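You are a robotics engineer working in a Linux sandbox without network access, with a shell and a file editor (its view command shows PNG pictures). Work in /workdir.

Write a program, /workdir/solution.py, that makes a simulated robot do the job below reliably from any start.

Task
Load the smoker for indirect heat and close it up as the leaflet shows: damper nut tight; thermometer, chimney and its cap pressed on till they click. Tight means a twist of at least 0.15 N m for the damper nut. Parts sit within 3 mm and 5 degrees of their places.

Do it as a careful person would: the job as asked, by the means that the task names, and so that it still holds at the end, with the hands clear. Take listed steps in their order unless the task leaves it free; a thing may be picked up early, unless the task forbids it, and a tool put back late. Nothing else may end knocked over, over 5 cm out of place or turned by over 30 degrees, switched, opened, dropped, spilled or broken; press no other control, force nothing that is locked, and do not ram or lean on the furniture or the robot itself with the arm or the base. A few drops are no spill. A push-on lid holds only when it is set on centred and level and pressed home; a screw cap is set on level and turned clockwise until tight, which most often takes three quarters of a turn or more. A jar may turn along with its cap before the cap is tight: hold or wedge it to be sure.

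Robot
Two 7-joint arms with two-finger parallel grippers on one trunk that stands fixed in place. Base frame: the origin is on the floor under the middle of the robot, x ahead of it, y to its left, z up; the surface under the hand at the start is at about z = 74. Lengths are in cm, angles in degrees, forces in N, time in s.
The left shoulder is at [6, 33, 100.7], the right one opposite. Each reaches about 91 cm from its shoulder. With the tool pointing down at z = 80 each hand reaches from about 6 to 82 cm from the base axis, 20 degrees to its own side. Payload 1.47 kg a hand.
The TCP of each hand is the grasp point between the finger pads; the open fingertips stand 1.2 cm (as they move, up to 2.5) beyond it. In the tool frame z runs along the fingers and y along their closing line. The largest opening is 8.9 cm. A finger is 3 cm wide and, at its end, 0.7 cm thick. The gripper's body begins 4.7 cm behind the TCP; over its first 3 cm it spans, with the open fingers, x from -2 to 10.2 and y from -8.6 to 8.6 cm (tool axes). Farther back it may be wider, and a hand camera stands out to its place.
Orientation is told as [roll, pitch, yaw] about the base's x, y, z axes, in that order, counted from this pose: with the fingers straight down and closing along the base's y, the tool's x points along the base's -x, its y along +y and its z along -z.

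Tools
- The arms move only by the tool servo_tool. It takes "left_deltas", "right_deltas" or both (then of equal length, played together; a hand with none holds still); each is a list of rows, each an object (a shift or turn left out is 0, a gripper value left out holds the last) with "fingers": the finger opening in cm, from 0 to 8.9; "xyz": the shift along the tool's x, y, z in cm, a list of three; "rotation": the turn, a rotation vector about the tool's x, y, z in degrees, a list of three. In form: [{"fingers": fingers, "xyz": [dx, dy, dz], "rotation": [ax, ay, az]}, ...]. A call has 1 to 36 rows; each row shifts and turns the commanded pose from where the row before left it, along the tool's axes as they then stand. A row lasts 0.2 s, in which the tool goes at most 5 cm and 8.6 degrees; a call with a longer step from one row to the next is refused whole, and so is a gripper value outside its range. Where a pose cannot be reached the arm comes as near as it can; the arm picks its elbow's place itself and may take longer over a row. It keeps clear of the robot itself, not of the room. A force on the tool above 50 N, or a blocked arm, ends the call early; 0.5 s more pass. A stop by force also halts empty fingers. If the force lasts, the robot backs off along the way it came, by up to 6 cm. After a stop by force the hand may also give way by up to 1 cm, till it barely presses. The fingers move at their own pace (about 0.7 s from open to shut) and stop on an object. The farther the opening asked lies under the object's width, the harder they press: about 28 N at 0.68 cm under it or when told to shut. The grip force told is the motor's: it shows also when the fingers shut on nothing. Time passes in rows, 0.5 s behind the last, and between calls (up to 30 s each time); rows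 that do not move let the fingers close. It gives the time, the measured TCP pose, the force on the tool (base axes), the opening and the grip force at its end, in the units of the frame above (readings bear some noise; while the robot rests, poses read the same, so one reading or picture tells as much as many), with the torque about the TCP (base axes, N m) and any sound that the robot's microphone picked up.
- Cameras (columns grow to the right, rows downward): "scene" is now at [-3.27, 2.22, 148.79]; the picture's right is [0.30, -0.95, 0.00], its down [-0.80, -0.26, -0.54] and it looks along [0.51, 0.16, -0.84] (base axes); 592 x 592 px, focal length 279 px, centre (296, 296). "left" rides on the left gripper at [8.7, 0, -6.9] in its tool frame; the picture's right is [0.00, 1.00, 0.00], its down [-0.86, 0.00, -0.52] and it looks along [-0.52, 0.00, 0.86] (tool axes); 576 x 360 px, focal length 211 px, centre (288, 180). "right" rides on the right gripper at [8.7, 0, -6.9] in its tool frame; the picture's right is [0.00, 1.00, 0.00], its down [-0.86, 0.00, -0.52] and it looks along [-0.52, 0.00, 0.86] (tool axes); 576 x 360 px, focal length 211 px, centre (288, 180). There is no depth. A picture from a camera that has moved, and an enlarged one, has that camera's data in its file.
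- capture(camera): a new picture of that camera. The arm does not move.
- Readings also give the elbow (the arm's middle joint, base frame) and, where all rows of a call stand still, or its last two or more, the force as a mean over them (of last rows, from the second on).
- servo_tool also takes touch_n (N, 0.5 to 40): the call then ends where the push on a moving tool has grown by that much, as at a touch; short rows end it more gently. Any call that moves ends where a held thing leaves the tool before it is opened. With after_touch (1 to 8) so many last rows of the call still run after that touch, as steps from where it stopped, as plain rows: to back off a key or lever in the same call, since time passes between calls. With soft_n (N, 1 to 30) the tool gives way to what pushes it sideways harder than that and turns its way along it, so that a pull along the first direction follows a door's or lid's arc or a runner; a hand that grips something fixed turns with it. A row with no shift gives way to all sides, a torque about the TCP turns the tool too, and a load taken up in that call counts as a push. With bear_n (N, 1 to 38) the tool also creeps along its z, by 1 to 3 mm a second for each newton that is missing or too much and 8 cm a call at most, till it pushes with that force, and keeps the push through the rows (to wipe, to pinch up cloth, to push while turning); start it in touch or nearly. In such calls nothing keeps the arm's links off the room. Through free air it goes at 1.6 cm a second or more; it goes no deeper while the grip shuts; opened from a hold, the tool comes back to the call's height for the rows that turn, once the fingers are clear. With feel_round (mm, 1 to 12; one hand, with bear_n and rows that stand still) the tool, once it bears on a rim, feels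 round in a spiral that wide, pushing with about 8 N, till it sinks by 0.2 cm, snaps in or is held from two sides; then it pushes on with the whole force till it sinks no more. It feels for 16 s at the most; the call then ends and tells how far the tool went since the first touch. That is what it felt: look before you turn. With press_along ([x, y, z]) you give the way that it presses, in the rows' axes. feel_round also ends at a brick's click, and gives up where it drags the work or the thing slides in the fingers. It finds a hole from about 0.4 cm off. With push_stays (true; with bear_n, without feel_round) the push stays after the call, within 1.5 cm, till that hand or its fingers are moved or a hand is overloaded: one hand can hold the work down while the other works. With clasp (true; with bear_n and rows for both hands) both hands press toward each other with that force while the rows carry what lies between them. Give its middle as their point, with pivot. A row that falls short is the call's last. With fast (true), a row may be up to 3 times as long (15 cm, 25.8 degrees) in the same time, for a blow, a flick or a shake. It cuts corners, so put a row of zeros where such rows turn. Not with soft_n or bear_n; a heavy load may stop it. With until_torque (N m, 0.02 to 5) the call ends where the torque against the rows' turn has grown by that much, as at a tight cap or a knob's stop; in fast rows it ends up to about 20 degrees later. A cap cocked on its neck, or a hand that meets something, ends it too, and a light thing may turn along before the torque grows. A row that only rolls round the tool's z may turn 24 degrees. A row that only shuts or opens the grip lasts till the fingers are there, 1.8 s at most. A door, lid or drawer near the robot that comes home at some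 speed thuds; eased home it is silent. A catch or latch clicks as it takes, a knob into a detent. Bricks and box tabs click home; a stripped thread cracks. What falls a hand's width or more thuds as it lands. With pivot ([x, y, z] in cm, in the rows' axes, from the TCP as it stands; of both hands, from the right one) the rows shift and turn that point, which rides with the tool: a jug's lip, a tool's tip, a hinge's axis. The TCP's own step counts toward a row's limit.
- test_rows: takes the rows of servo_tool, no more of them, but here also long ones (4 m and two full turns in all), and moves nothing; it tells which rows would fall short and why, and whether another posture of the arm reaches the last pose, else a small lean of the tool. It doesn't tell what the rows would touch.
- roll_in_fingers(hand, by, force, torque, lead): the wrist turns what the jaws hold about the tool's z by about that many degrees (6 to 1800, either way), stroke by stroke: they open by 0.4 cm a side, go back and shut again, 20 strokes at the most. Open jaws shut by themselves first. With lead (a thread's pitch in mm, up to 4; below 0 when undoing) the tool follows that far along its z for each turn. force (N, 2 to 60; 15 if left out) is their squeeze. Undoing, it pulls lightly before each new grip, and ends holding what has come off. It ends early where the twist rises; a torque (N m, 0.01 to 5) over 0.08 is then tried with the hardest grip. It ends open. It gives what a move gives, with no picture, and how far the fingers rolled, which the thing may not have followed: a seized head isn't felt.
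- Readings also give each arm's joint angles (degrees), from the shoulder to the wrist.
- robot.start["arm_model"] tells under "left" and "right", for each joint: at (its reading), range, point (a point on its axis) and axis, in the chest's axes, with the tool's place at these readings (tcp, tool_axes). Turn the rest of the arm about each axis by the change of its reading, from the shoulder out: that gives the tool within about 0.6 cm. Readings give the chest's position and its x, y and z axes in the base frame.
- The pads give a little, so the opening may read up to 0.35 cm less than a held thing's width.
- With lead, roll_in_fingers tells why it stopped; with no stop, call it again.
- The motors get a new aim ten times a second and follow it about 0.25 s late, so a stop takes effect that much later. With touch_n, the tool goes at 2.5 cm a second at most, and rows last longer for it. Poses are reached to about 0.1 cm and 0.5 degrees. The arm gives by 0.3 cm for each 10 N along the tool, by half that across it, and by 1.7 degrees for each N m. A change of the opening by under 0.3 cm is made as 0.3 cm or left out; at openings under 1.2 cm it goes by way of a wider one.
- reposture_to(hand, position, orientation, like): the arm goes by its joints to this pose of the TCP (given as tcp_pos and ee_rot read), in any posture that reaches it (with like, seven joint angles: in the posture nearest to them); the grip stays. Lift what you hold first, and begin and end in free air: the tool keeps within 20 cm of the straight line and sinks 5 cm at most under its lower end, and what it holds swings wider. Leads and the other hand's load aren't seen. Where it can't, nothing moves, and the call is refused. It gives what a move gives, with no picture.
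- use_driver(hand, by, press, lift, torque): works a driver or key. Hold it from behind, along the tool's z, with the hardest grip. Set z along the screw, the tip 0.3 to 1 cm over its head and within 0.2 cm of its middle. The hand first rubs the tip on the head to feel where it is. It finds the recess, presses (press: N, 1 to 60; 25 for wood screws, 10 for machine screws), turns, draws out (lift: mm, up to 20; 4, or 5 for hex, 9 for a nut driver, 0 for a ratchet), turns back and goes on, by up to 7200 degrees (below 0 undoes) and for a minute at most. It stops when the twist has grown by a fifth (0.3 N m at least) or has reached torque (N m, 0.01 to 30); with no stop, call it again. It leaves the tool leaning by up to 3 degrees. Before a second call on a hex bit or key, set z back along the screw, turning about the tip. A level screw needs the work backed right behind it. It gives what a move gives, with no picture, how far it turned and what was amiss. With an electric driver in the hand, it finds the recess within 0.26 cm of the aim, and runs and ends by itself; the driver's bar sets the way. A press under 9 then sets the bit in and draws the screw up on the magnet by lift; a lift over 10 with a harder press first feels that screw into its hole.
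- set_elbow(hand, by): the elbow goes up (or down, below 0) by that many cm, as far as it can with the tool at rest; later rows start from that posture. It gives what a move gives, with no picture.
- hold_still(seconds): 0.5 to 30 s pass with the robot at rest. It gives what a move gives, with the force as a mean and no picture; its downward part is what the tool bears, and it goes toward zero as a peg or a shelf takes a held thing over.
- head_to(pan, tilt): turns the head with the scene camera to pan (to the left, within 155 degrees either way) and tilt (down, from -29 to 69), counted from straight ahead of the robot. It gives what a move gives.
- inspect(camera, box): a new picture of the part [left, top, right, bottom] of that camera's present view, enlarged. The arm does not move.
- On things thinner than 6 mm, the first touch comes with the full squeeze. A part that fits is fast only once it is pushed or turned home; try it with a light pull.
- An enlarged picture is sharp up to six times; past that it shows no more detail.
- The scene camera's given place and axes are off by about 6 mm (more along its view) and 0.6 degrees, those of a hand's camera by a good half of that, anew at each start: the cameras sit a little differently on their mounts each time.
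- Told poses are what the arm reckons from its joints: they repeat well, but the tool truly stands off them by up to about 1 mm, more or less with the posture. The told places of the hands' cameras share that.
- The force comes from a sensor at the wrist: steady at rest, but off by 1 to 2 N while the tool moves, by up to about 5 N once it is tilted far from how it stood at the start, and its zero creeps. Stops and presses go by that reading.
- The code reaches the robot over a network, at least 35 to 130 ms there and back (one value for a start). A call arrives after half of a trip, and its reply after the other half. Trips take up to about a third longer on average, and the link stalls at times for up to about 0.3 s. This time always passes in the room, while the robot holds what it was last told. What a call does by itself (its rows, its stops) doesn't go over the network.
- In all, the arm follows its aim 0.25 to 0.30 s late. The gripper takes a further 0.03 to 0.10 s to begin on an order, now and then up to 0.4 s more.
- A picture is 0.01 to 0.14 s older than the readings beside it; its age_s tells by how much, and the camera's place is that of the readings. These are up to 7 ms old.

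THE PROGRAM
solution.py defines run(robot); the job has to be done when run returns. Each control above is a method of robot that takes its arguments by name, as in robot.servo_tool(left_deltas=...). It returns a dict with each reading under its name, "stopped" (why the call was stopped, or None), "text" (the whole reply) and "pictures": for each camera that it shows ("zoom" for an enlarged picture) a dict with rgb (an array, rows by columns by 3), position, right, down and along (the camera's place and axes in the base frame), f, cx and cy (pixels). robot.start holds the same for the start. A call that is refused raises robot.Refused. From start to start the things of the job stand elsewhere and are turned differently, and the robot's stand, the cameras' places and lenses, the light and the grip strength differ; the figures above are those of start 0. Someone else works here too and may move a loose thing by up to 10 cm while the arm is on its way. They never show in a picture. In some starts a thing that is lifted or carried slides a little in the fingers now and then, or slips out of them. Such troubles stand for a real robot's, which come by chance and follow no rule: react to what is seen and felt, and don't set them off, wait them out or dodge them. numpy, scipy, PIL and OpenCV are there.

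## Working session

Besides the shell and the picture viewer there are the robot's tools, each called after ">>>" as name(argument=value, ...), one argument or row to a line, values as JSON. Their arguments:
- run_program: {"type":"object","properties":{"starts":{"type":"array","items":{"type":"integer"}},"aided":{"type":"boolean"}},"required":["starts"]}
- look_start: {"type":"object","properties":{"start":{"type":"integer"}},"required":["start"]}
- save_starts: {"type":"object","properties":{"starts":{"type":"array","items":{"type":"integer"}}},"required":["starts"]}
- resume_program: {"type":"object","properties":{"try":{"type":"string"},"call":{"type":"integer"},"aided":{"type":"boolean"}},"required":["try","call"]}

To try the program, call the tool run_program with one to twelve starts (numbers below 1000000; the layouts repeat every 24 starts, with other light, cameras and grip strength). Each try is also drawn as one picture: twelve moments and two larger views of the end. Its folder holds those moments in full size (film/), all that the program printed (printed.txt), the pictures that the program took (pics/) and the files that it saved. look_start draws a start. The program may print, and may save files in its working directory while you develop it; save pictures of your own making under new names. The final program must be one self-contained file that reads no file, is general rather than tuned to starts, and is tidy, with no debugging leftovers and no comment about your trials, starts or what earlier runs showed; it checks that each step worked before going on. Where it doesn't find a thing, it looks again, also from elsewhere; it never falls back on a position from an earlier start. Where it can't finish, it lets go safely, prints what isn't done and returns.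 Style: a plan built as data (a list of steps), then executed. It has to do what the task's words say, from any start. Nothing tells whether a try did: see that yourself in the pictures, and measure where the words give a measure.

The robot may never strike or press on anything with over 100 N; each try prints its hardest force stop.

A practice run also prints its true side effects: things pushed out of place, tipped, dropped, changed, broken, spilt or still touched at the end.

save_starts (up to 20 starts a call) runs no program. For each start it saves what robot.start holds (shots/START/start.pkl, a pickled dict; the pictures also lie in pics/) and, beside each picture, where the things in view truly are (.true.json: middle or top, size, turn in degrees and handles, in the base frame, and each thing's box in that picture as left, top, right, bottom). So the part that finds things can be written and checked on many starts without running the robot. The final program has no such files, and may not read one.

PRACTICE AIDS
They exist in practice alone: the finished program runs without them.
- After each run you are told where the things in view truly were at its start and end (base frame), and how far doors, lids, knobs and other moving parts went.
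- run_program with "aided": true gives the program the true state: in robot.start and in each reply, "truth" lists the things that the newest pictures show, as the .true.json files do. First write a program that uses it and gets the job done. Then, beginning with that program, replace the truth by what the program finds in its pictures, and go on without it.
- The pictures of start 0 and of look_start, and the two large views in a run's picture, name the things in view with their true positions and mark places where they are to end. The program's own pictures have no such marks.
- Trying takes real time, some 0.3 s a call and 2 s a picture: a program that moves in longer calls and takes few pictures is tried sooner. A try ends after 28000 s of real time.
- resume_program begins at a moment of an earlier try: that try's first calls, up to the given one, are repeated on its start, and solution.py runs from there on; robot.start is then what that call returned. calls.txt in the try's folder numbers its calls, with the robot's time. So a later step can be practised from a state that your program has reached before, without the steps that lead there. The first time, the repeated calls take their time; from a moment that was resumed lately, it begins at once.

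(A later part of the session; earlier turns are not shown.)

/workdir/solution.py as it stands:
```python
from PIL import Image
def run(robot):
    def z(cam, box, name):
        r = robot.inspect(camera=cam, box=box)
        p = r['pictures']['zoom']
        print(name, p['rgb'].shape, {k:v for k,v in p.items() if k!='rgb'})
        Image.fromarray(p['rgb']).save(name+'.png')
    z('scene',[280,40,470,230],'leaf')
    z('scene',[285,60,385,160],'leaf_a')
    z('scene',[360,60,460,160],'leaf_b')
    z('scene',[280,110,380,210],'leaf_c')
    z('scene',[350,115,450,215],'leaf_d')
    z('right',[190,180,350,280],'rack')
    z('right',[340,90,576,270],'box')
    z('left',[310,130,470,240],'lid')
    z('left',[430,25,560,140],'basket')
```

View /tmp/all.png

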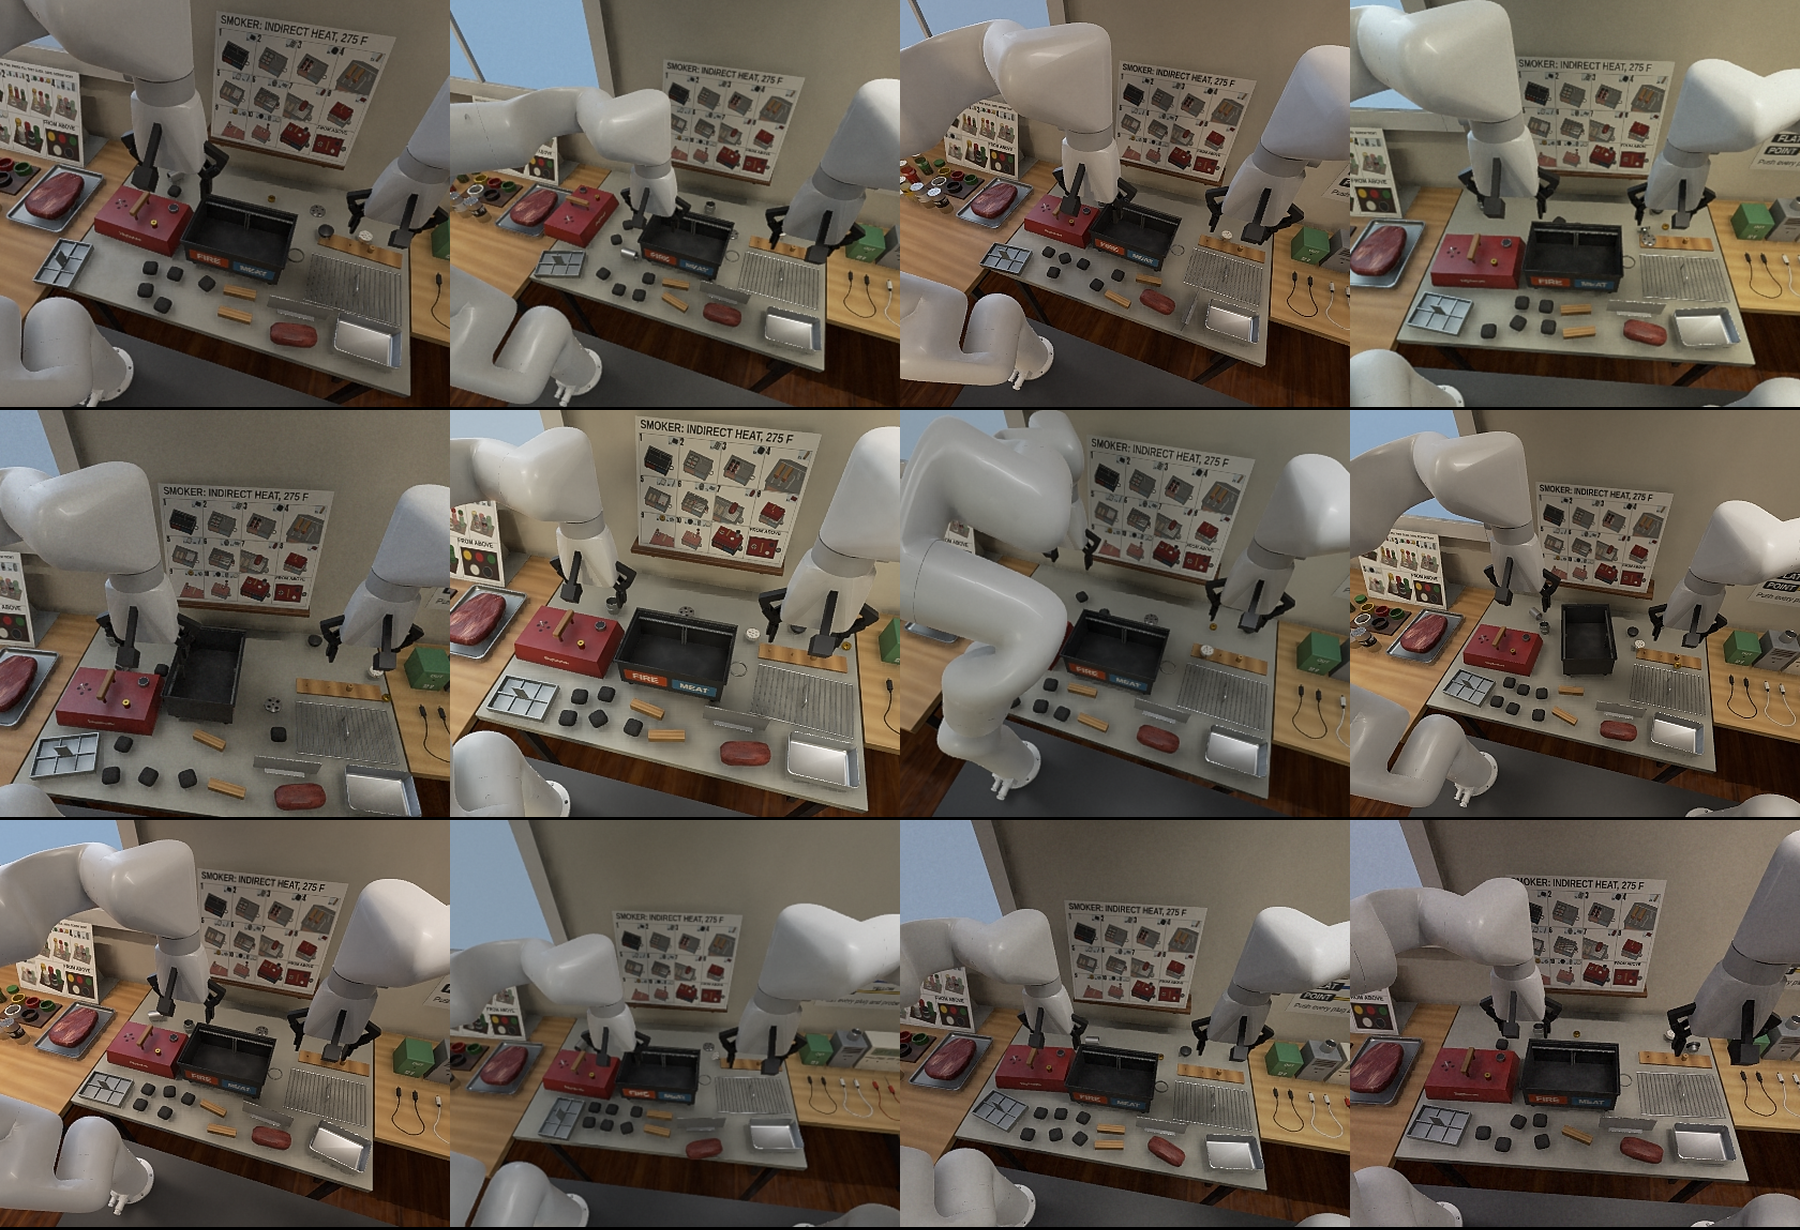

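```bash
mkdir -p /workdir/dev; cd /workdir; cat > dev/base0.py <<'E'
import numpy as np, cv2, time, pickle
from PIL import Image
from scipy.spatial.transform import Rotation as Rot
R0=np.diag([-1.,1,-1])
def rpy(r,p,y): return Rot.from_euler('xyz',[r,p,y],degrees=True).as_matrix()@R0
def Rz(a): return Rot.from_euler('z',a,degrees=True).as_matrix()
def Ry(a): return Rot.from_euler('y',a,degrees=True).as_matrix()
def Rx(a): return Rot.from_euler('x',a,degrees=True).as_matrix()
class B:
    def __init__(s,robot):
        s.r=robot; s.last=robot.start; s.n=0; s.log={}
    def pose(s,h): return np.array(s.last[h+'_tcp_pos'],float), rpy(*s.last[h+'_ee_rot'])
    def rows(s,h,p,R,step=4.,ast=8.,fingers=None):
        p0,Ra=s.pose(h); p=np.array(p,float)
        rv=Rot.from_matrix(Ra.T@R).as_rotvec(degrees=True)
        n=int(max(1,np.ceil(np.linalg.norm(p-p0)/step),np.ceil(np.linalg.norm(rv)/ast)))
        out=[];Rc=Ra
        for i in range(n):
            row={'xyz':(Rc.T@(p-p0)/n).tolist(),'rotation':(rv/n).tolist()}
            if fingers is not None: row['fingers']=fingers
            out.append(row); Rc=Rc@Rot.from_rotvec(rv/n,degrees=True).as_matrix()
        return out
    def servo(s,h,rows,**k):
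        s.last=s.r.servo_tool(**{h+'_deltas':rows},**k); return s.last
    def go(s,h,p,R,step=4.,ast=8.,fingers=None,**k):
        rows=s.rows(h,p,R,step,ast,fingers)
        for i in range(0,len(rows),36): r=s.servo(h,rows[i:i+36],**k)
        q,Rq=s.pose(h)
        print('go',h,np.round(p,2),'err',np.round(q-p,2),np.round(Rot.from_matrix(R.T@Rq).as_rotvec(degrees=True),2),'J',r[h+'_joint angles'],'F',r[h+'_contact_force'],r['stopped'],'t',r['time_s'])
        return r
    def snap(s,cam,name,box=None):
        if box is None: r=s.r.capture(camera=cam); p=r['pictures'][cam]
        else: r=s.r.inspect(camera=cam,box=box); p=r['pictures']['zoom']
        Image.fromarray(p['rgb']).save(name+'.png')
        d={k:v for k,v in p.items()}
        d['truth']=r.get('truth'); d['tcp']={h:(s.last[h+'_tcp_pos'],s.last[h+'_ee_rot'],s.last[h+'_grip_width']) for h in('left','right')}
        pickle.dump(d,open(name+'.pkl','wb'))
        return d
E
cat dev/base0.py - > solution.py <<'E'
def run(robot):
    b=B(robot)
    t=time.time()
    r=b.go('left',[45,30,110],rpy(0,0,0))
    print(time.time()-t); print(r['text']); print(r.keys()); print({k:list(v.keys()) for k,v in r['pictures'].items()})
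    t=time.time()
    r=robot.capture(camera='left'); print(time.time()-t, r.keys()); print(r['text'][:1500])
    t=time.time()
    r=b.go('left',[45,30,110],rpy(0,0,0)); print(time.time()-t)
    r=b.go('left',[45,30,110],rpy(0,0,0)); print(time.time()-t)
    r=robot.test_rows(left_deltas=[{'xyz':[-45,0,20]},{'rotation':[0,0,170]},{'rotation':[0,0,-340]}]); print(r)
    r=robot.hold_still(seconds=1); print(r.keys())
    r=robot.head_to(pan=0,tilt=55); print(r.keys(), r['pictures'].keys())
    t=time.time()
    r=robot.inspect(camera='left',box=[200,100,300,200]); print(time.time()-t, r['pictures']['zoom']['rgb'].shape, r['text'][:500]); print([x['name'] for x in r['truth']['things']] if isinstance(r['truth'],dict) else r['truth'])
    import os,sys; print(os.getcwd(), os.cpu_count(), cv2.__version__, sys.version)
    t=time.time(); a=np.random.rand(1500,1500); a@a; print('mm',time.time()-t)
E
python3 -c "import cv2,scipy,numpy;print(cv2.__version__,scipy.__version__,numpy.__version__)"; pip list 2>/dev/null; which gcc g++ cc
```

```text
4.12.0 1.16.1 2.3.5which: no gcc in (/usr/local/sbin:/usr/local/bin:/usr/sbin:/usr/bin:/sbin:/bin)
which: no g++ in (/usr/local/sbin:/usr/local/bin:/usr/sbin:/usr/bin:/sbin:/bin)
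which: no cc in (/usr/local/sbin:/usr/local/bin:/usr/sbin:/usr/bin:/sbin:/bin)
```

>>> run_program(
  starts=[0],
  aided=true,
)

```text
start 0: the program ran to its end; ended at 7 s after 8 calls; force stops 0; side effects: none; picture: runs/004_start0/film.png
truly, at the start (base frame, cm): smoker firebox middle [50.5, 10.6, 80.1], turned -90.0 degrees; charcoal basket middle [30.1, 60.4, 77.0], turned -84.0 degrees; charcoal briquette middle [36.4, 35.7, 75.4], turned -76.0 degrees; charcoal briquette middle [29.2, 33.8, 75.4], turned 15.0 degrees; charcoal briquette middle [26.5, 27.4, 75.4], turned 84.0 degrees; charcoal briquette middle [68.2, 41.5, 75.4], turned -95.0 degrees; charcoal briquette middle [36.8, 28.1, 75.4], turned -90.0 degrees; charcoal briquette middle [36.6, 18.4, 75.4], turned -114.0 degrees; hickory stick middle [29.8, 8.1, 75.2], turned 1.0 degrees; hickory stick middle [36.8, 8.7, 75.2], turned 4.0 degrees; heat baffle middle [36.2, -7.3, 77.2], turned 4.0 degrees; drip pan middle [32.9, -25.1, 76.1], turned -1.0 degrees; cooking grate middle [49.3, -21.7, 75.9], turned -89.0 degrees; peppered brisket piece middle [29.0, -7.7, 76.0], turned 11.0 degrees; smoker lid middle [52.2, 44.9, 79.2], turned -93.0 degrees; vent damper middle [75.8, -7.5, 74.4], turned -65.0 degrees
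truly, at the end (base frame, cm): smoker firebox middle [50.5, 10.6, 80.1], turned -90.0 degrees; charcoal basket middle [30.1, 60.4, 77.0], turned -84.0 degrees; charcoal briquette middle [36.4, 35.7, 75.4], turned -76.0 degrees; charcoal briquette middle [29.2, 33.8, 75.4], turned 15.0 degrees; charcoal briquette middle [26.5, 27.4, 75.4], turned 84.0 degrees; charcoal briquette middle [68.2, 41.5, 75.4], turned -95.0 degrees; charcoal briquette middle [36.8, 28.1, 75.4], turned -90.0 degrees; charcoal briquette middle [36.6, 18.4, 75.4], turned -114.0 degrees; hickory stick middle [29.8, 8.1, 75.2], turned 1.0 degrees; hickory stick middle [36.8, 8.7, 75.2], turned 4.0 degrees; heat baffle middle [36.2, -7.3, 77.2], turned 4.0 degrees; drip pan middle [32.9, -25.1, 76.1], turned -1.0 degrees; cooking grate middle [49.3, -21.7, 75.9], turned -89.0 degrees; peppered brisket piece middle [29.0, -7.7, 76.0], turned 11.0 degrees; smoker lid middle [52.2, 44.9, 79.2], turned -93.0 degrees; vent damper middle [75.8, -7.5, 74.4], turned -65.0 degrees
_joint angles', 'right_elbow', 'chest position', 'chest axes', 'head pan, tilt', 'truth', 'pictures']) dict_keys([])
0.6330747604370117 (360, 576, 3) 3.60 times; it has an f, cx and cy of its own
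[{'name': 'smoker firebox', 'centre': [50.5, 10.6, 80.1], 'size': [32.8, 19.1, 12.3], 'yaw': -90.0, 'tilt': 0, 'foot_top_z': [74.0, 86.3]}, {'name': 'charcoal basket', 'centre': [30.1, 60.4, 77.0], 'size': [10.8, 15.5, 6.0], 'yaw': -84.0, 'tilt': 0, 'foot_top_z': [74.0, 80.0]}, {'name': 'charcoal briquette', 'centre': [36.4, 35.7, 75.4], 'size': [4.2, 4.2, 2.8], 'yaw': -76.0, 'tilt': 0, 'foot_top_z': [74.0, 76.8]}, {'name': 'charcoal briquette', 'centre': [29.2, 33.8, 75.4], 'size': [4.2, 4.2, 2.8], 'yaw': 15.0, 'tilt': 0, 'foot_top_z': [74.0, 76.8]}, {'name': 'charcoal briquette', 'centre': [26.5, 27.4, 75.4], 'size': [4.2, 4.2, 2.8], 'yaw': 84.0, 'tilt': 0, 'foot_top_z': [74.0, 76.8]}, {'name': 'charcoal briquette', 'centre': [68.2, 41.5, 75.4], 'size': [4.2, 4.2, 2.8], 'yaw': -95.0, 'tilt': 0, 'foot_top_z': [74.0, 76.8]}, {'name': 'charcoal briquette', 'centre': [36.8, 28.1, 75.4], 'size': [4.2, 4.2, 2.8], 'yaw': -90.0, 'tilt': 0, 'foot_top_z': [74.0, 76.8]}, {'name': 'charcoal briquette', 'centre': [36.6, 18.4, 75.4], 'size': [4.2, 4.2, 2.8], 'yaw': -114.0, 'tilt': 0, 'foot_top_z': [74.0, 76.8]}, {'name': 'hickory stick', 'centre': [29.8, 8.1, 75.2], 'size': [2.4, 9.0, 2.4], 'yaw': 1.0, 'tilt': 0, 'foot_top_z': [74.0, 76.4]}, {'name': 'hickory stick', 'centre': [36.8, 8.7, 75.2], 'size': [2.4, 9.0, 2.4], 'yaw': 4.0, 'tilt': 0, 'foot_top_z': [74.0, 76.4]}, {'name': 'heat baffle', 'centre': [36.2, -7.3, 77.2], 'size': [2.6, 16.0, 6.4], 'yaw': 4.0, 'tilt': 0, 'foot_top_z': [74.0, 80.4]}, {'name': 'drip pan', 'centre': [32.9, -25.1, 76.1], 'size': [10.8, 15.5, 4.2], 'yaw': -1.0, 'tilt': 0, 'foot_top_z': [74.0, 78.2]}, {'name': 'cooking grate', 'centre': [49.3, -21.7, 75.9], 'size': [26.0, 17.1, 3.8], 'yaw': -89.0, 'tilt': 0, 'foot_top_z': [74.0, 77.8]}, {'name': 'peppered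 brisket piece', 'centre': [29.0, -7.7, 76.0], 'size': [5.7, 12.0, 4.0], 'yaw': 11.0, 'tilt': 0, 'foot_top_z': [74.0, 78.0]}, {'name': 'smoker lid', 'centre': [52.2, 44.9, 79.2], 'size': [27.0, 18.0, 10.4], 'yaw': -93.0, 'tilt': 0, 'foot_top_z': [74.0, 84.4]}, {'name': 'vent damper', 'centre': [75.8, -7.5, 74.4], 'size': [5.2, 5.2, 0.8], 'yaw': -65.0, 'tilt': 0, 'foot_top_z': [74.0, 74.8]}]
/workdir/runs/004_start0 2 4.12.0 3.13.15 (main, Aug  5 2026, 12:25:43) [GCC 15.3.0]
mm 0.11210203170776367
```

```bash
cd /workdir; cut -c1-700 runs/004_start0/printed.txt | head -70; cat runs/004_start0/calls.txt | cut -c1-200; ls runs/004_start0/pics
```

```text
go left [ 45  30 110] err [ 0.07  0.05 -0.03] [ 0.1 -0.  -0.1] J [53.1, -22.5, -38.8, 111.7, -13.9, 86.3, -162.5] F [0.1, -0.1, 0.0] None t 1.6
0.8749995231628418
time_s: 1.6
left_tcp_pos: [45.07, 30.05, 109.97]
left_ee_rot: [-0.1, 0.0, 0.1]
left_contact_force: [0.1, -0.1, 0.0]
left_ft_torque: [0.02, 0.01, 0.02]
left_grip_width: 8.87
left_gripper_force: 0.0
left_joint angles: [53.1, -22.5, -38.8, 111.7, -13.9, 86.3, -162.5]
left_elbow: [4.19, 40.9, 129.3]
right_tcp_pos: [43.38, -15.98, 103.19]
right_ee_rot: [0.0, 0.0, 0.1]
right_contact_force: [-0.1, -0.1, -0.1]
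right_ft_torque: [0.02, -0.02, 0.0]
right_grip_width: 8.87
right_gripper_force: 0.0
right_joint angles: [83.0, -22.0, -50.1, 119.4, -17.3, 75.8, -140.7]
right_elbow: [9.01, -41.31, 129.08]
left joints allow a turn about the tool's z of: [60.0, -350.0]
chest position: [0.01, -0.01, 100.72]
chest axes: [[1.0, 0.0, 0.0], [0.0, 1.0, 0.0], [0.0, 0.0, 1.0]]
head pan, tilt: [17.7, 57.3]
dict_keys(['stopped', 'text', 'time_s', 'left_tcp_pos', 'left_ee_rot', 'left_contact_force', 'left_ft_torque', 'left_grip_width', 'left_gripper_force', 'left_joint angles', 'left_elbow', 'right_tcp_pos', 'right_ee_rot', 'right_contact_force', 'right_ft_torque', 'right_grip_width', 'right_gripper_force', 'right_joint angles', 'right_elbow', "left joints allow a turn about the tool's z of", 'chest position', 'chest axes', 'head pan, tilt', 'truth', 'pictures'])
{}
0.5282425880432129 dict_keys(['stopped', 'text', 'taken', 'truth', 'pictures'])
taken
go left [ 45  30 110] err [-0.05 -0.11 -0.02] [-0.  -0.1 -0.1] J [53.1, -22.7, -38.5, 111.9, -13.9, 86.3, -162.2] F [0.1, 0.1, -0.1] None t 2.6
0.6667633056640625
go left [ 45  30 110] err [-0.01  0.03  0.08] [-0.  -0.1 -0.1] J [53.1, -22.6, -38.7, 111.6, -13.9, 86.5, -162.4] F [0.0, -0.1, 0.0] None t 3.5
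1.0932765007019043
{'stopped': None, 'text': 'left hand would fall short: row 1, 2, 3 (row 1: joint 1 at its end (1 is at the shoulder); short by 16.1 cm and 0.0 degrees; no clear posture reaches the last pose from here)', 'left hand would fall short': 'row 1, 2, 3 (row 1: joint 1 at its end (1 is at the shoulder); short by 16.1 cm and 0.0 degrees; no clear posture reaches the last pose from here)', 'truth': [{'name': 'smoker firebox', 'centre': [50.5, 10.6, 80.1], 'size': [32.8, 19.1, 12.3], 'yaw': -90.0, 'tilt': 0, 'foot_top_z': [74.0, 86.3]}, {'name': 'charcoal basket', 'centre': [30.1, 60.4, 77.0], 'size': [10.8, 15.5, 6.0], 'yaw': -84.0, 'tilt': 0, 'foot_top_z': [74.0, 80.0]}, {'name': 'charcoal briquette
dict_keys(['stopped', 'text', 'time_s', 'left_tcp_pos', 'left_ee_rot', 'left_contact_force', 'left_mean force', 'left_ft_torque', 'left_grip_width', 'left_gripper_force', 'left_joint angles', 'left_elbow', 'right_tcp_pos', 'right_ee_rot', 'right_contact_force', 'right_mean force', 'right_ft_torque', 'right_grip_width', 'right_gripper_force', 'right_joint angles', 'right_elbow', 'chest position', 'chest axes', 'head pan, tilt', 'truth', 'pictures'])
dict_keys(['stopped', 'text', 'time_s', 'left_tcp_pos', 'left_ee_rot', 'left_contact_force', 'left_ft_torque', 'left_grip_width', 'left_gripper_force', 'left_joint angles', 'left_elbow', 'right_tcp_pos', 'right_ee_rot', 'right_contact_force', 'right_ft_torque', 'right_grip_width', 'right_gripper_force', 'right_joint angles', 'right_elbow', 'chest position', 'chest axes', 'head pan, tilt', 'truth', 'pictures']) dict_keys([])
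0.6330747604370117 (360, 576, 3) 3.60 times; it has an f, cx and cy of its own
[{'name': 'smoker firebox', 'centre': [50.5, 10.6, 80.1], 'size': [32.8, 19.1, 12.3], 'yaw': -90.0, 'tilt': 0, 'foot_top_z': [74.0, 86.3]}, {'name': 'charcoal basket', 'centre': [30.1, 60.4, 77.0], 'size': [10.8, 15.5, 6.0], 'yaw': -84.0, 'tilt': 0, 'foot_top_z': [74.0, 80.0]}, {'name': 'charcoal briquette', 'centre': [36.4, 35.7, 75.4], 'size': [4.2, 4.2, 2.8], 'yaw': -76.0, 'tilt': 0, 'foot_top_z': [74.0, 76.8]}, {'name': 'charcoal briquette', 'centre': [29.2, 33.8, 75.4], 'size': [4.2, 4.2, 2.8], 'yaw': 15.0, 'tilt': 0, 'foot_top_z': [74.0, 76.8]}, {'name': 'charcoal briquette', 'centre': [26.5, 27.4, 75.4], 'size': [4.2, 4.2, 2.8], 'yaw': 84.0, 'tilt': 0, 'foot_top_z': [74.0, 76.8]}, {'n
/workdir/runs/004_start0 2 4.12.0 3.13.15 (main, Aug  5 2026, 12:25:43) [GCC 15.3.0]
mm 0.11210203170776367
1 1.6 s servo_tool
2 1.8 s capture
3 2.6 s servo_tool
4 3.5 s servo_tool
5 3.7 s test_rows
6 5.3 s hold_still
7 6.7 s head_to
8 6.8 s inspect
000_left.json
000_left.png
000_right.json
000_right.png
000_scene.json
000_scene.png
002_left.json
002_left.png
009_zoom.json
009_zoom.png
```

View /workdir/runs/004_start0/film.png

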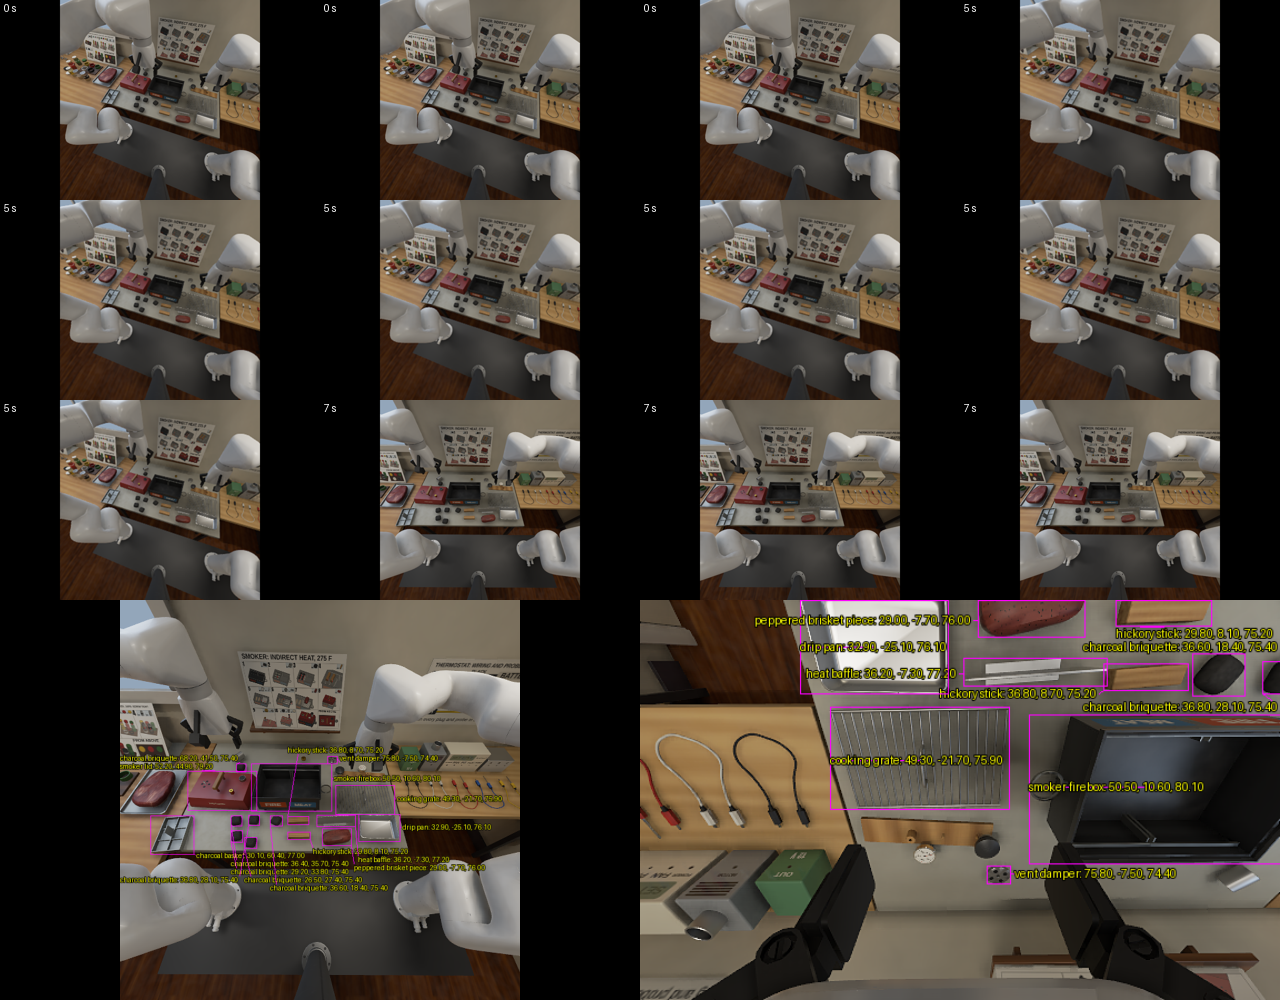

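```bash
cd /workdir; cat >> dev/base0.py <<'E'
CAMP=np.array([8.7,0,-6.9])
def cam_pose(target,dist,yaw,elev):
    """tool pose whose camera looks at target from dist, heading yaw, elev degrees below the horizon"""
    R=Rz(yaw)@Ry(elev-58.8)@R0
    al=R@np.array([-0.518,0,0.855])
    c=np.array(target,float)-dist*al
    return c-R@CAMP,R
def quiet(b,f='log.txt'):
    import sys; sys.stdout=open(f,'w',buffering=1)
def zoom_on(b,h,pt,half,name):
    d=b.snap(h,name)
    v=np.array(pt)-d['position']; z=v@d['along']
    u=d['cx']+d['f']*(v@d['right'])/z; w=d['cy']+d['f']*(v@d['down'])/z
    hh=min(max(d['f']*half/z,30),180); hw=hh*1.6
    u=np.clip(u,hw,576-hw); w=np.clip(w,hh,360-hh)
    return b.snap(h,name+'z',[int(u-hw),int(w-hh),int(u+hw),int(w+hh)])
E
cat dev/base0.py - > solution.py <<'E'
def run(robot):
    b=B(robot); quiet(b)
    def v(h,name,t,d,yaw,el,half):
        p,R=cam_pose(t,d,yaw,el); b.go(h,p,R); zoom_on(b,h,t,half,name)
    b.go('right',[35,-35,110],rpy(0,0,0))
    v('left','box_top',[50.5,10.6,80],36,0,90,14)
    v('left','box_a',[50.5,10.6,80],36,0,55,12)
    v('left','far_a',[74,20,75],36,0,65,12)
    v('left','far_b',[74,40,75],36,0,65,12)
    v('left','lid_top',[52.2,44.9,80],36,0,90,12)
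    v('left','lid_a',[52.2,44.9,80],36,0,40,10)
    v('left','bas_top',[30.1,60.4,76],30,0,90,8)
    v('left','bas_a',[30.1,60.4,76],30,60,50,8)
    v('left','briq_top',[33,31,75],30,60,90,8)
    v('left','briq_a',[33,31,75],30,150,50,6)
    b.go('left',[35,40,110],rpy(0,0,60))
    v('right','rack_top',[66,-20,76],32,0,80,9)
    v('right','rack_a',[66,-20,76],32,0,35,7)
    v('right','grate_top',[49.3,-21.7,75],32,0,90,11)
    v('right','grate_a',[49.3,-21.7,75],32,0,45,8)
    v('right','ring_a',[50.5,-4,80],30,30,45,8)
    v('right','pan_top',[32.9,-25,76],32,-30,90,8)
    v('right','baf_top',[33,-7.3,76],32,-30,90,8)
    v('right','baf_a',[34,-7.3,77],32,-120,55,8)
    v('right','pan_a',[32.9,-25,76],32,-150,50,8)
E
cat > dev/mont.py <<'E'
import sys
from PIL import Image, ImageDraw
import numpy as np
def mont(files,out,cols=2,scale=1.0,gamma=1.0):
    ims=[Image.open(f).convert('RGB') for f in files]
    w=max(i.width for i in ims); h=max(i.height for i in ims)
    w=int(w*scale); h=int(h*scale)
    W=Image.new('RGB',(w*cols,h*((len(ims)+cols-1)//cols)))
    for k,(f,im) in enumerate(zip(files,ims)):
        im=im.resize((int(im.width*scale),int(im.height*scale)),Image.LANCZOS)
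        if gamma!=1: im=Image.fromarray((255*(np.asarray(im)/255.)**gamma).astype(np.uint8))
        ImageDraw.Draw(im).text((3,3),'/'.join(f.split('/')[-2:])[-34:],fill=(255,255,0))
        W.paste(im,((k%cols)*w,(k//cols)*h))
    W.save(out)
if __name__=='__main__':
    mont(sys.argv[4:],'/tmp/m.png',int(sys.argv[1]),float(sys.argv[2]),float(sys.argv[3]))
E
```

```text
(no output)
```

>>> run_program(
  starts=[0],
  aided=true,
)

```text
start 0: the program ran to its end; ended at 61 s after 59 calls; force stops 0; side effects: none; picture: runs/005_start0/film.png
truly, at the start (base frame, cm): smoker firebox middle [50.5, 10.6, 80.1], turned -90.0 degrees; charcoal basket middle [30.1, 60.4, 77.0], turned -84.0 degrees; charcoal briquette middle [36.4, 35.7, 75.4], turned -76.0 degrees; charcoal briquette middle [29.2, 33.8, 75.4], turned 15.0 degrees; charcoal briquette middle [26.5, 27.4, 75.4], turned 84.0 degrees; charcoal briquette middle [68.2, 41.5, 75.4], turned -95.0 degrees; charcoal briquette middle [36.8, 28.1, 75.4], turned -90.0 degrees; charcoal briquette middle [36.6, 18.4, 75.4], turned -114.0 degrees; hickory stick middle [29.8, 8.1, 75.2], turned 1.0 degrees; hickory stick middle [36.8, 8.7, 75.2], turned 4.0 degrees; heat baffle middle [36.2, -7.3, 77.2], turned 4.0 degrees; drip pan middle [32.9, -25.1, 76.1], turned -1.0 degrees; cooking grate middle [49.3, -21.7, 75.9], turned -89.0 degrees; peppered brisket piece middle [29.0, -7.7, 76.0], turned 11.0 degrees; smoker lid middle [52.2, 44.9, 79.2], turned -93.0 degrees; vent damper middle [75.8, -7.5, 74.4], turned -65.0 degrees
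truly, at the end (base frame, cm): smoker firebox middle [50.5, 10.6, 80.1], turned -90.0 degrees; charcoal basket middle [30.1, 60.4, 77.0], turned -84.0 degrees; charcoal briquette middle [36.4, 35.7, 75.4], turned -76.0 degrees; charcoal briquette middle [29.2, 33.8, 75.4], turned 15.0 degrees; charcoal briquette middle [26.5, 27.4, 75.4], turned 84.0 degrees; charcoal briquette middle [68.2, 41.5, 75.4], turned -95.0 degrees; charcoal briquette middle [36.8, 28.1, 75.4], turned -90.0 degrees; charcoal briquette middle [36.6, 18.4, 75.4], turned -114.0 degrees; hickory stick middle [29.8, 8.1, 75.2], turned 1.0 degrees; hickory stick middle [36.8, 8.7, 75.2], turned 4.0 degrees; heat baffle middle [36.2, -7.3, 77.2], turned 4.0 degrees; drip pan middle [32.9, -25.1, 76.1], turned -1.0 degrees; cooking grate middle [49.3, -21.7, 75.9], turned -89.0 degrees; peppered brisket piece middle [29.0, -7.7, 76.0], turned 11.0 degrees; smoker lid middle [52.2, 44.9, 79.2], turned -93.0 degrees; vent damper middle [75.8, -7.5, 74.4], turned -65.0 degrees
```

```bash
cd /workdir/runs/005_start0; cut -c1-170 log.txt; python3 ../../dev/mont.py 3 1 0.7 box_topz.png box_az.png far_az.png far_bz.png lid_topz.png lid_az.png bas_topz.png bas_az.png briq_topz.png briq_az.png rack_topz.png rack_az.png
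```

```text
go right [ 35 -35 110] err [-0.08 -0.06  0.06] [-0.1 -0.1 -0.1] J [62.6, -53.6, -37.0, 124.5, -29.5, 101.0, -147.9] F [0.0, -0.2, -0.2] None t 1.9
go left [ 54.36  10.6  105.58] err [-0.47  0.26  0.08] [ 0.  -0.8  0. ] J [23.0, 52.2, -16.4, 24.0, 24.5, 133.3, -158.3] F [0.0, 0.0, 0.4] None t 4.4
go left [ 38.99  10.6  103.17] err [-0.14  0.07  0.05] [0.11 0.1  0.1 ] J [53.2, -19.0, -15.4, 125.4, -7.7, 70.2, -139.3] F [0.4, -0.2, -0.6] None t 7.1
go left [66.69 20.   99.81] err [ 0.09 -0.05  0.27] [-0.3 -0.2 -0. ] J [24.9, 40.7, -24.7, 55.1, 16.0, 93.0, -175.3] F [-0.1, 0.0, -0.1] None t 10.7
go left [66.69 40.   99.81] err [-0.06 -0.07 -0.21] [ 0.3  0.1 -0. ] J [-27.6, 40.0, 37.3, 61.0, -22.2, 91.9, -175.5] F [0.0, -0.1, -0.1] None t 13.9
go left [ 56.06  44.9  105.58] err [ 0.05 -0.13 -0.02] [-0.1 -0.4 -0. ] J [-24.9, 61.6, 88.4, 24.8, -73.7, 145.7, -176.0] F [0.5, -0.6, 0.6] None t 16.5
go left [35.09 44.9  99.4 ] err [-0.07  0.06  0.19] [-0.23  0.2  -0.09] J [-110.8, 104.6, 137.7, 148.0, -67.7, 112.1, -143.8] F [-0.2, 0.0, -0.1] None t 19.3
go left [33.96 60.4  95.58] err [-0.01  0.13 -0.03] [0.19 0.2  0.34] J [-95.5, 81.0, 112.3, 103.0, -65.9, 139.8, -162.9] F [0.1, 0.0, 0.1] None t 22.8
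go left [25.29 52.06 93.48] err [ 0.   -0.05 -0.01] [-0.23 -0.5  -0.2 ] J [-137.6, 100.7, 131.1, 155.4, -65.6, 114.5, -102.1] F [0.2, 0.1, -0.1] None t 25.8
go left [34.93 34.34 94.58] err [ 0.03 -0.03  0.1 ] [0.1  0.3  0.17] J [-102.6, 86.8, 112.8, 133.8, -39.7, 99.7, -79.4] F [0.3, 0.2, 0.0] None t 28.2
go left [41.34 26.19 92.48] err [-0.06  0.03  0.01] [ 0.28  0.1  -0.1 ] J [-90.6, 36.4, 112.4, 133.2, -34.8, 75.9, 12.0] F [0.2, 0.4, 0.1] None t 32.1
go left [ 35  40 110] err [ 0.03  0.1  -0.06] [0.1 0.3 0.1] J [-96.9, 73.4, 140.1, 120.1, -44.7, 119.3, -76.6] F [-0.1, 0.0, -0.1] None t 35.7
go right [ 66.06 -20.    97.92] err [-2.13 -1.01  0.69] [-0.04 -1.4   0.09] J [176.1, -64.8, -107.3, 26.0, -54.9, 123.5, -154.3] F [-0.2, 0.0, -0.5] None t 38.9
go right [ 50.54 -20.    91.54] err [-0.02 -0.07  0.1 ] [-0.24 -0.2  -0.09] J [104.2, -56.1, -74.6, 138.2, -79.6, 64.5, -109.4] F [0.8, -0.1, 0.1] None t 41.7
go right [ 53.16 -21.7   96.58] err [ 0.07  0.06 -0.06] [0.14 0.   0.26] J [147.3, -59.3, -98.0, 72.1, -37.9, 116.6, -136.6] F [-0.4, -0.4, 0.0] None t 44.5
go right [ 36.77 -21.7   92.99] err [-0.04 -0.03 -0.  ] [ 0.05 -0.1   0.19] J [87.5, -64.7, -53.4, 153.8, -60.3, 76.4, -110.8] F [0.2, -0.1, 0.1] None t 46.9
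go right [40.87 -9.56 96.58] err [-0.    0.08  0.  ] [ 0.13  0.2  -0.29] J [114.6, -55.0, -63.6, 135.3, -58.1, 71.9, -132.9] F [0.2, -0.2, 0.0] None t 48.9
go right [ 36.24 -26.93  97.58] err [-0.07 -0.03 -0.09] [-0.2   0.2  -0.17] J [92.6, -59.2, -70.6, 124.8, -24.3, 96.3, -107.5] F [0.2, -0.4, -0.1] None t 52.1
go right [36.34 -9.23 97.58] err [0.06 0.07 0.02] [0.05 0.   0.09] J [119.9, -49.3, -77.8, 120.4, -17.4, 80.3, -95.1] F [0.2, -0.3, 0.1] None t 54.6
go right [38.61  0.68 96.89] err [ 0.1  -0.12  0.06] [-0.   0.2 -0. ] J [117.5, 8.7, -74.6, 112.8, 7.8, 68.5, -20.3] F [0.1, -0.3, 0.1] None t 58.3
go right [ 42.35 -19.54  95.01] err [-0.15  0.02  0.05] [ 0.08 -0.1  -0.1 ] J [95.6, -23.0, -67.4, 125.9, -21.7, 74.1, 9.5] F [-0.3, -0.1, 0.1] None t 60.7
```

View /tmp/m.png

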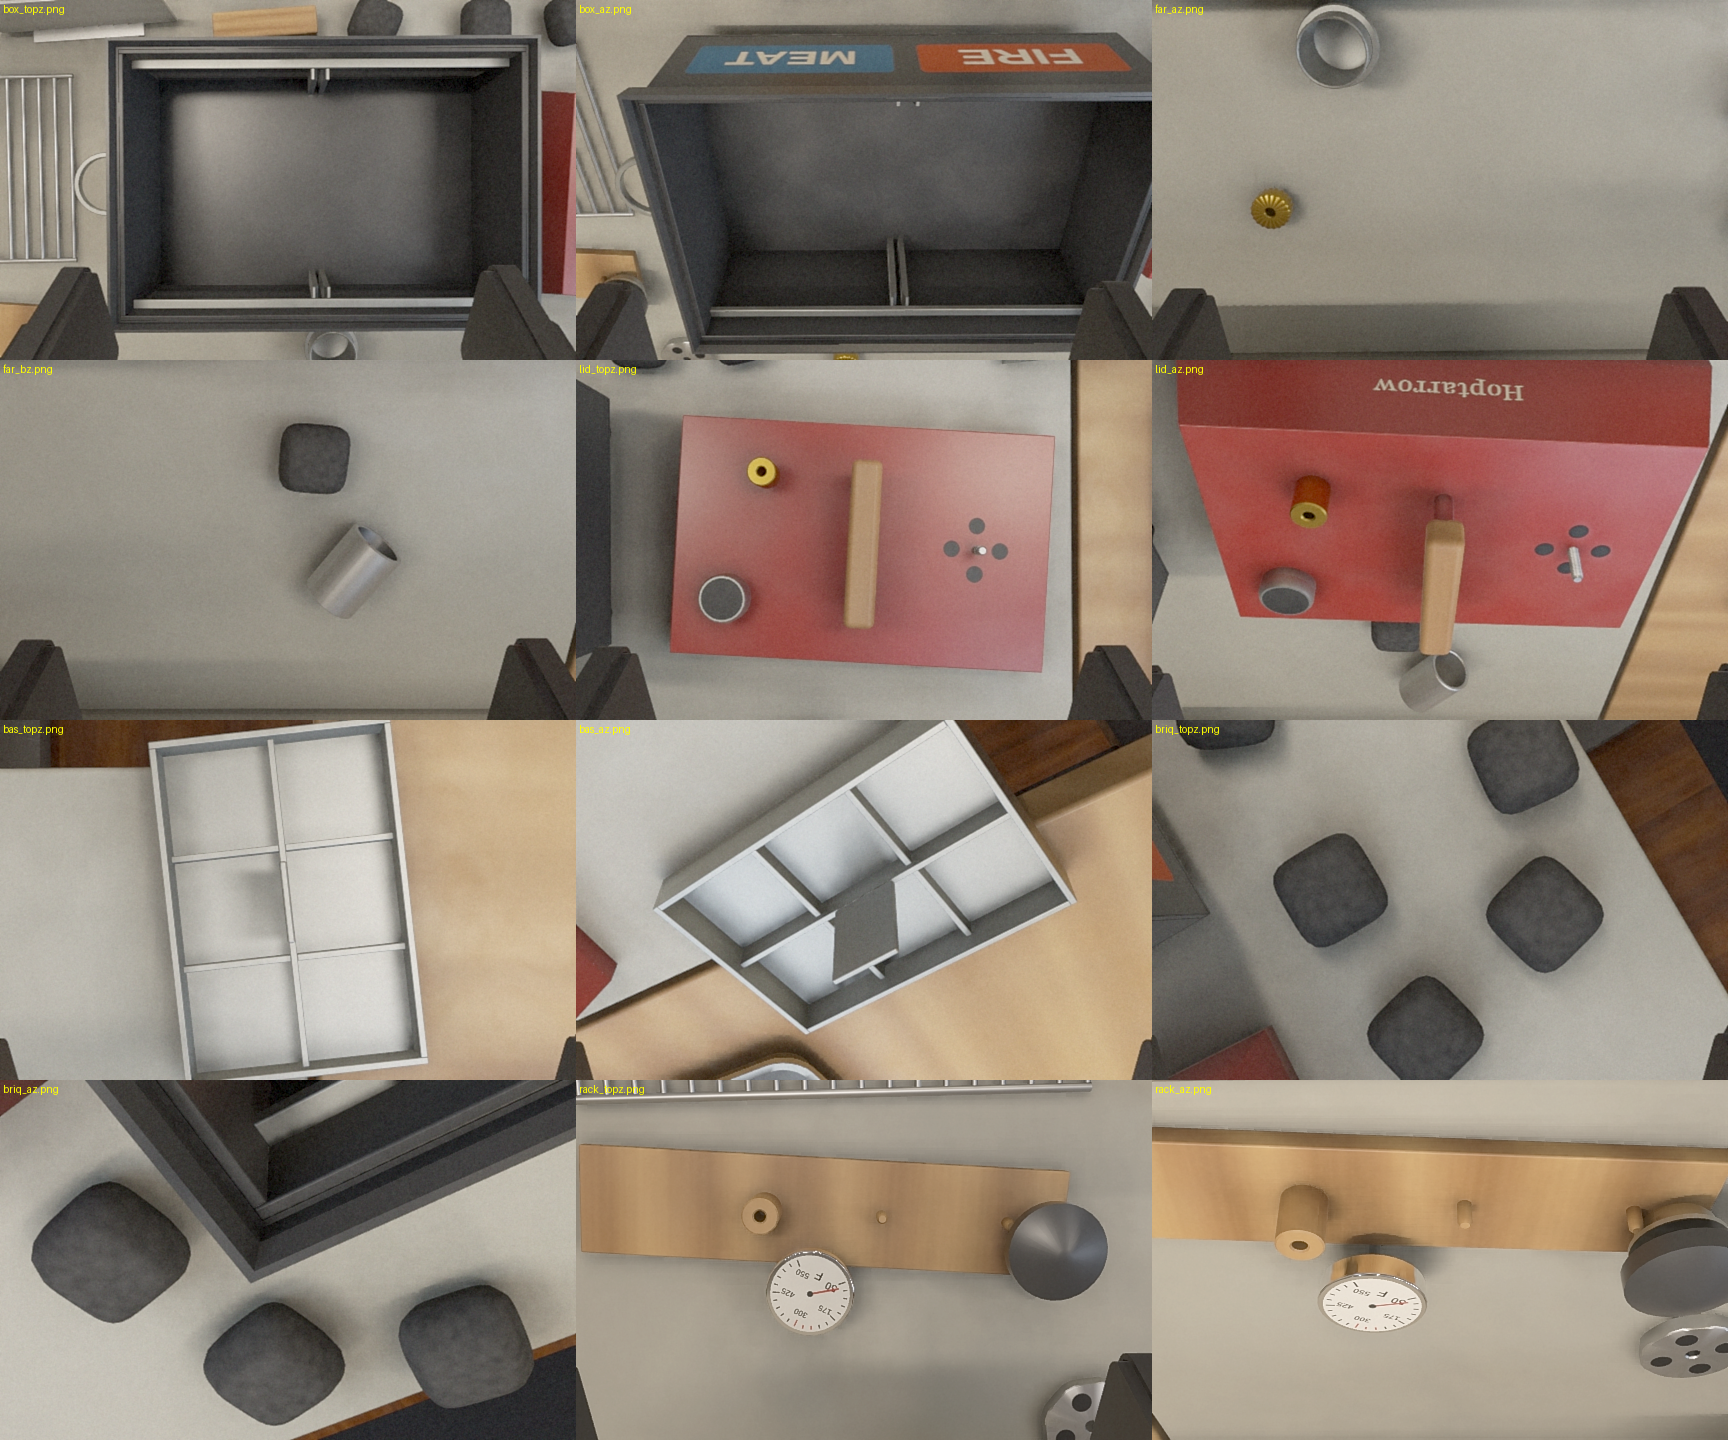

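```bash
cd /workdir/runs/005_start0; python3 ../../dev/mont.py 3 1 0.7 grate_topz.png grate_az.png ring_az.png pan_topz.png baf_topz.png baf_az.png pan_az.png far_a.png rack_a.png; python3 - <<'E'
import pickle,glob
seen={}
for f in sorted(glob.glob('*.pkl')):
    d=pickle.load(open(f,'rb'))
    for t in d['truth']:
        k=(t['name'],tuple(t['centre']))
        if k not in seen:
            seen[k]=1
            if not any(w in t['name'] for w in['briq','stick']): print(f,t)
E
```

```text
baf_a.pkl {'name': 'smoker firebox', 'centre': [50.5, 10.6, 80.1], 'size': [32.8, 19.1, 12.3], 'yaw': -90.0, 'tilt': 0, 'foot_top_z': [74.0, 86.3]}
baf_a.pkl {'name': 'charcoal basket', 'centre': [30.1, 60.4, 77.0], 'size': [10.8, 15.5, 6.0], 'yaw': -84.0, 'tilt': 0, 'foot_top_z': [74.0, 80.0]}
baf_a.pkl {'name': 'heat baffle', 'centre': [36.2, -7.3, 77.2], 'size': [2.6, 16.0, 6.4], 'yaw': 4.0, 'tilt': 0, 'foot_top_z': [74.0, 80.4]}
baf_a.pkl {'name': 'drip pan', 'centre': [32.9, -25.1, 76.1], 'size': [10.8, 15.5, 4.2], 'yaw': -1.0, 'tilt': 0, 'foot_top_z': [74.0, 78.2]}
baf_a.pkl {'name': 'cooking grate', 'centre': [49.3, -21.7, 75.9], 'size': [26.0, 17.1, 3.8], 'yaw': -89.0, 'tilt': 0, 'foot_top_z': [74.0, 77.8]}
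baf_a.pkl {'name': 'peppered brisket piece', 'centre': [29.0, -7.7, 76.0], 'size': [5.7, 12.0, 4.0], 'yaw': 11.0, 'tilt': 0, 'foot_top_z': [74.0, 78.0]}
baf_a.pkl {'name': 'smoker lid', 'centre': [52.2, 44.9, 79.2], 'size': [27.0, 18.0, 10.4], 'yaw': -93.0, 'tilt': 0, 'foot_top_z': [74.0, 84.4]}
baf_a.pkl {'name': 'vent damper', 'centre': [75.8, -7.5, 74.4], 'size': [5.2, 5.2, 0.8], 'yaw': -65.0, 'tilt': 0, 'foot_top_z': [74.0, 74.8]}
```

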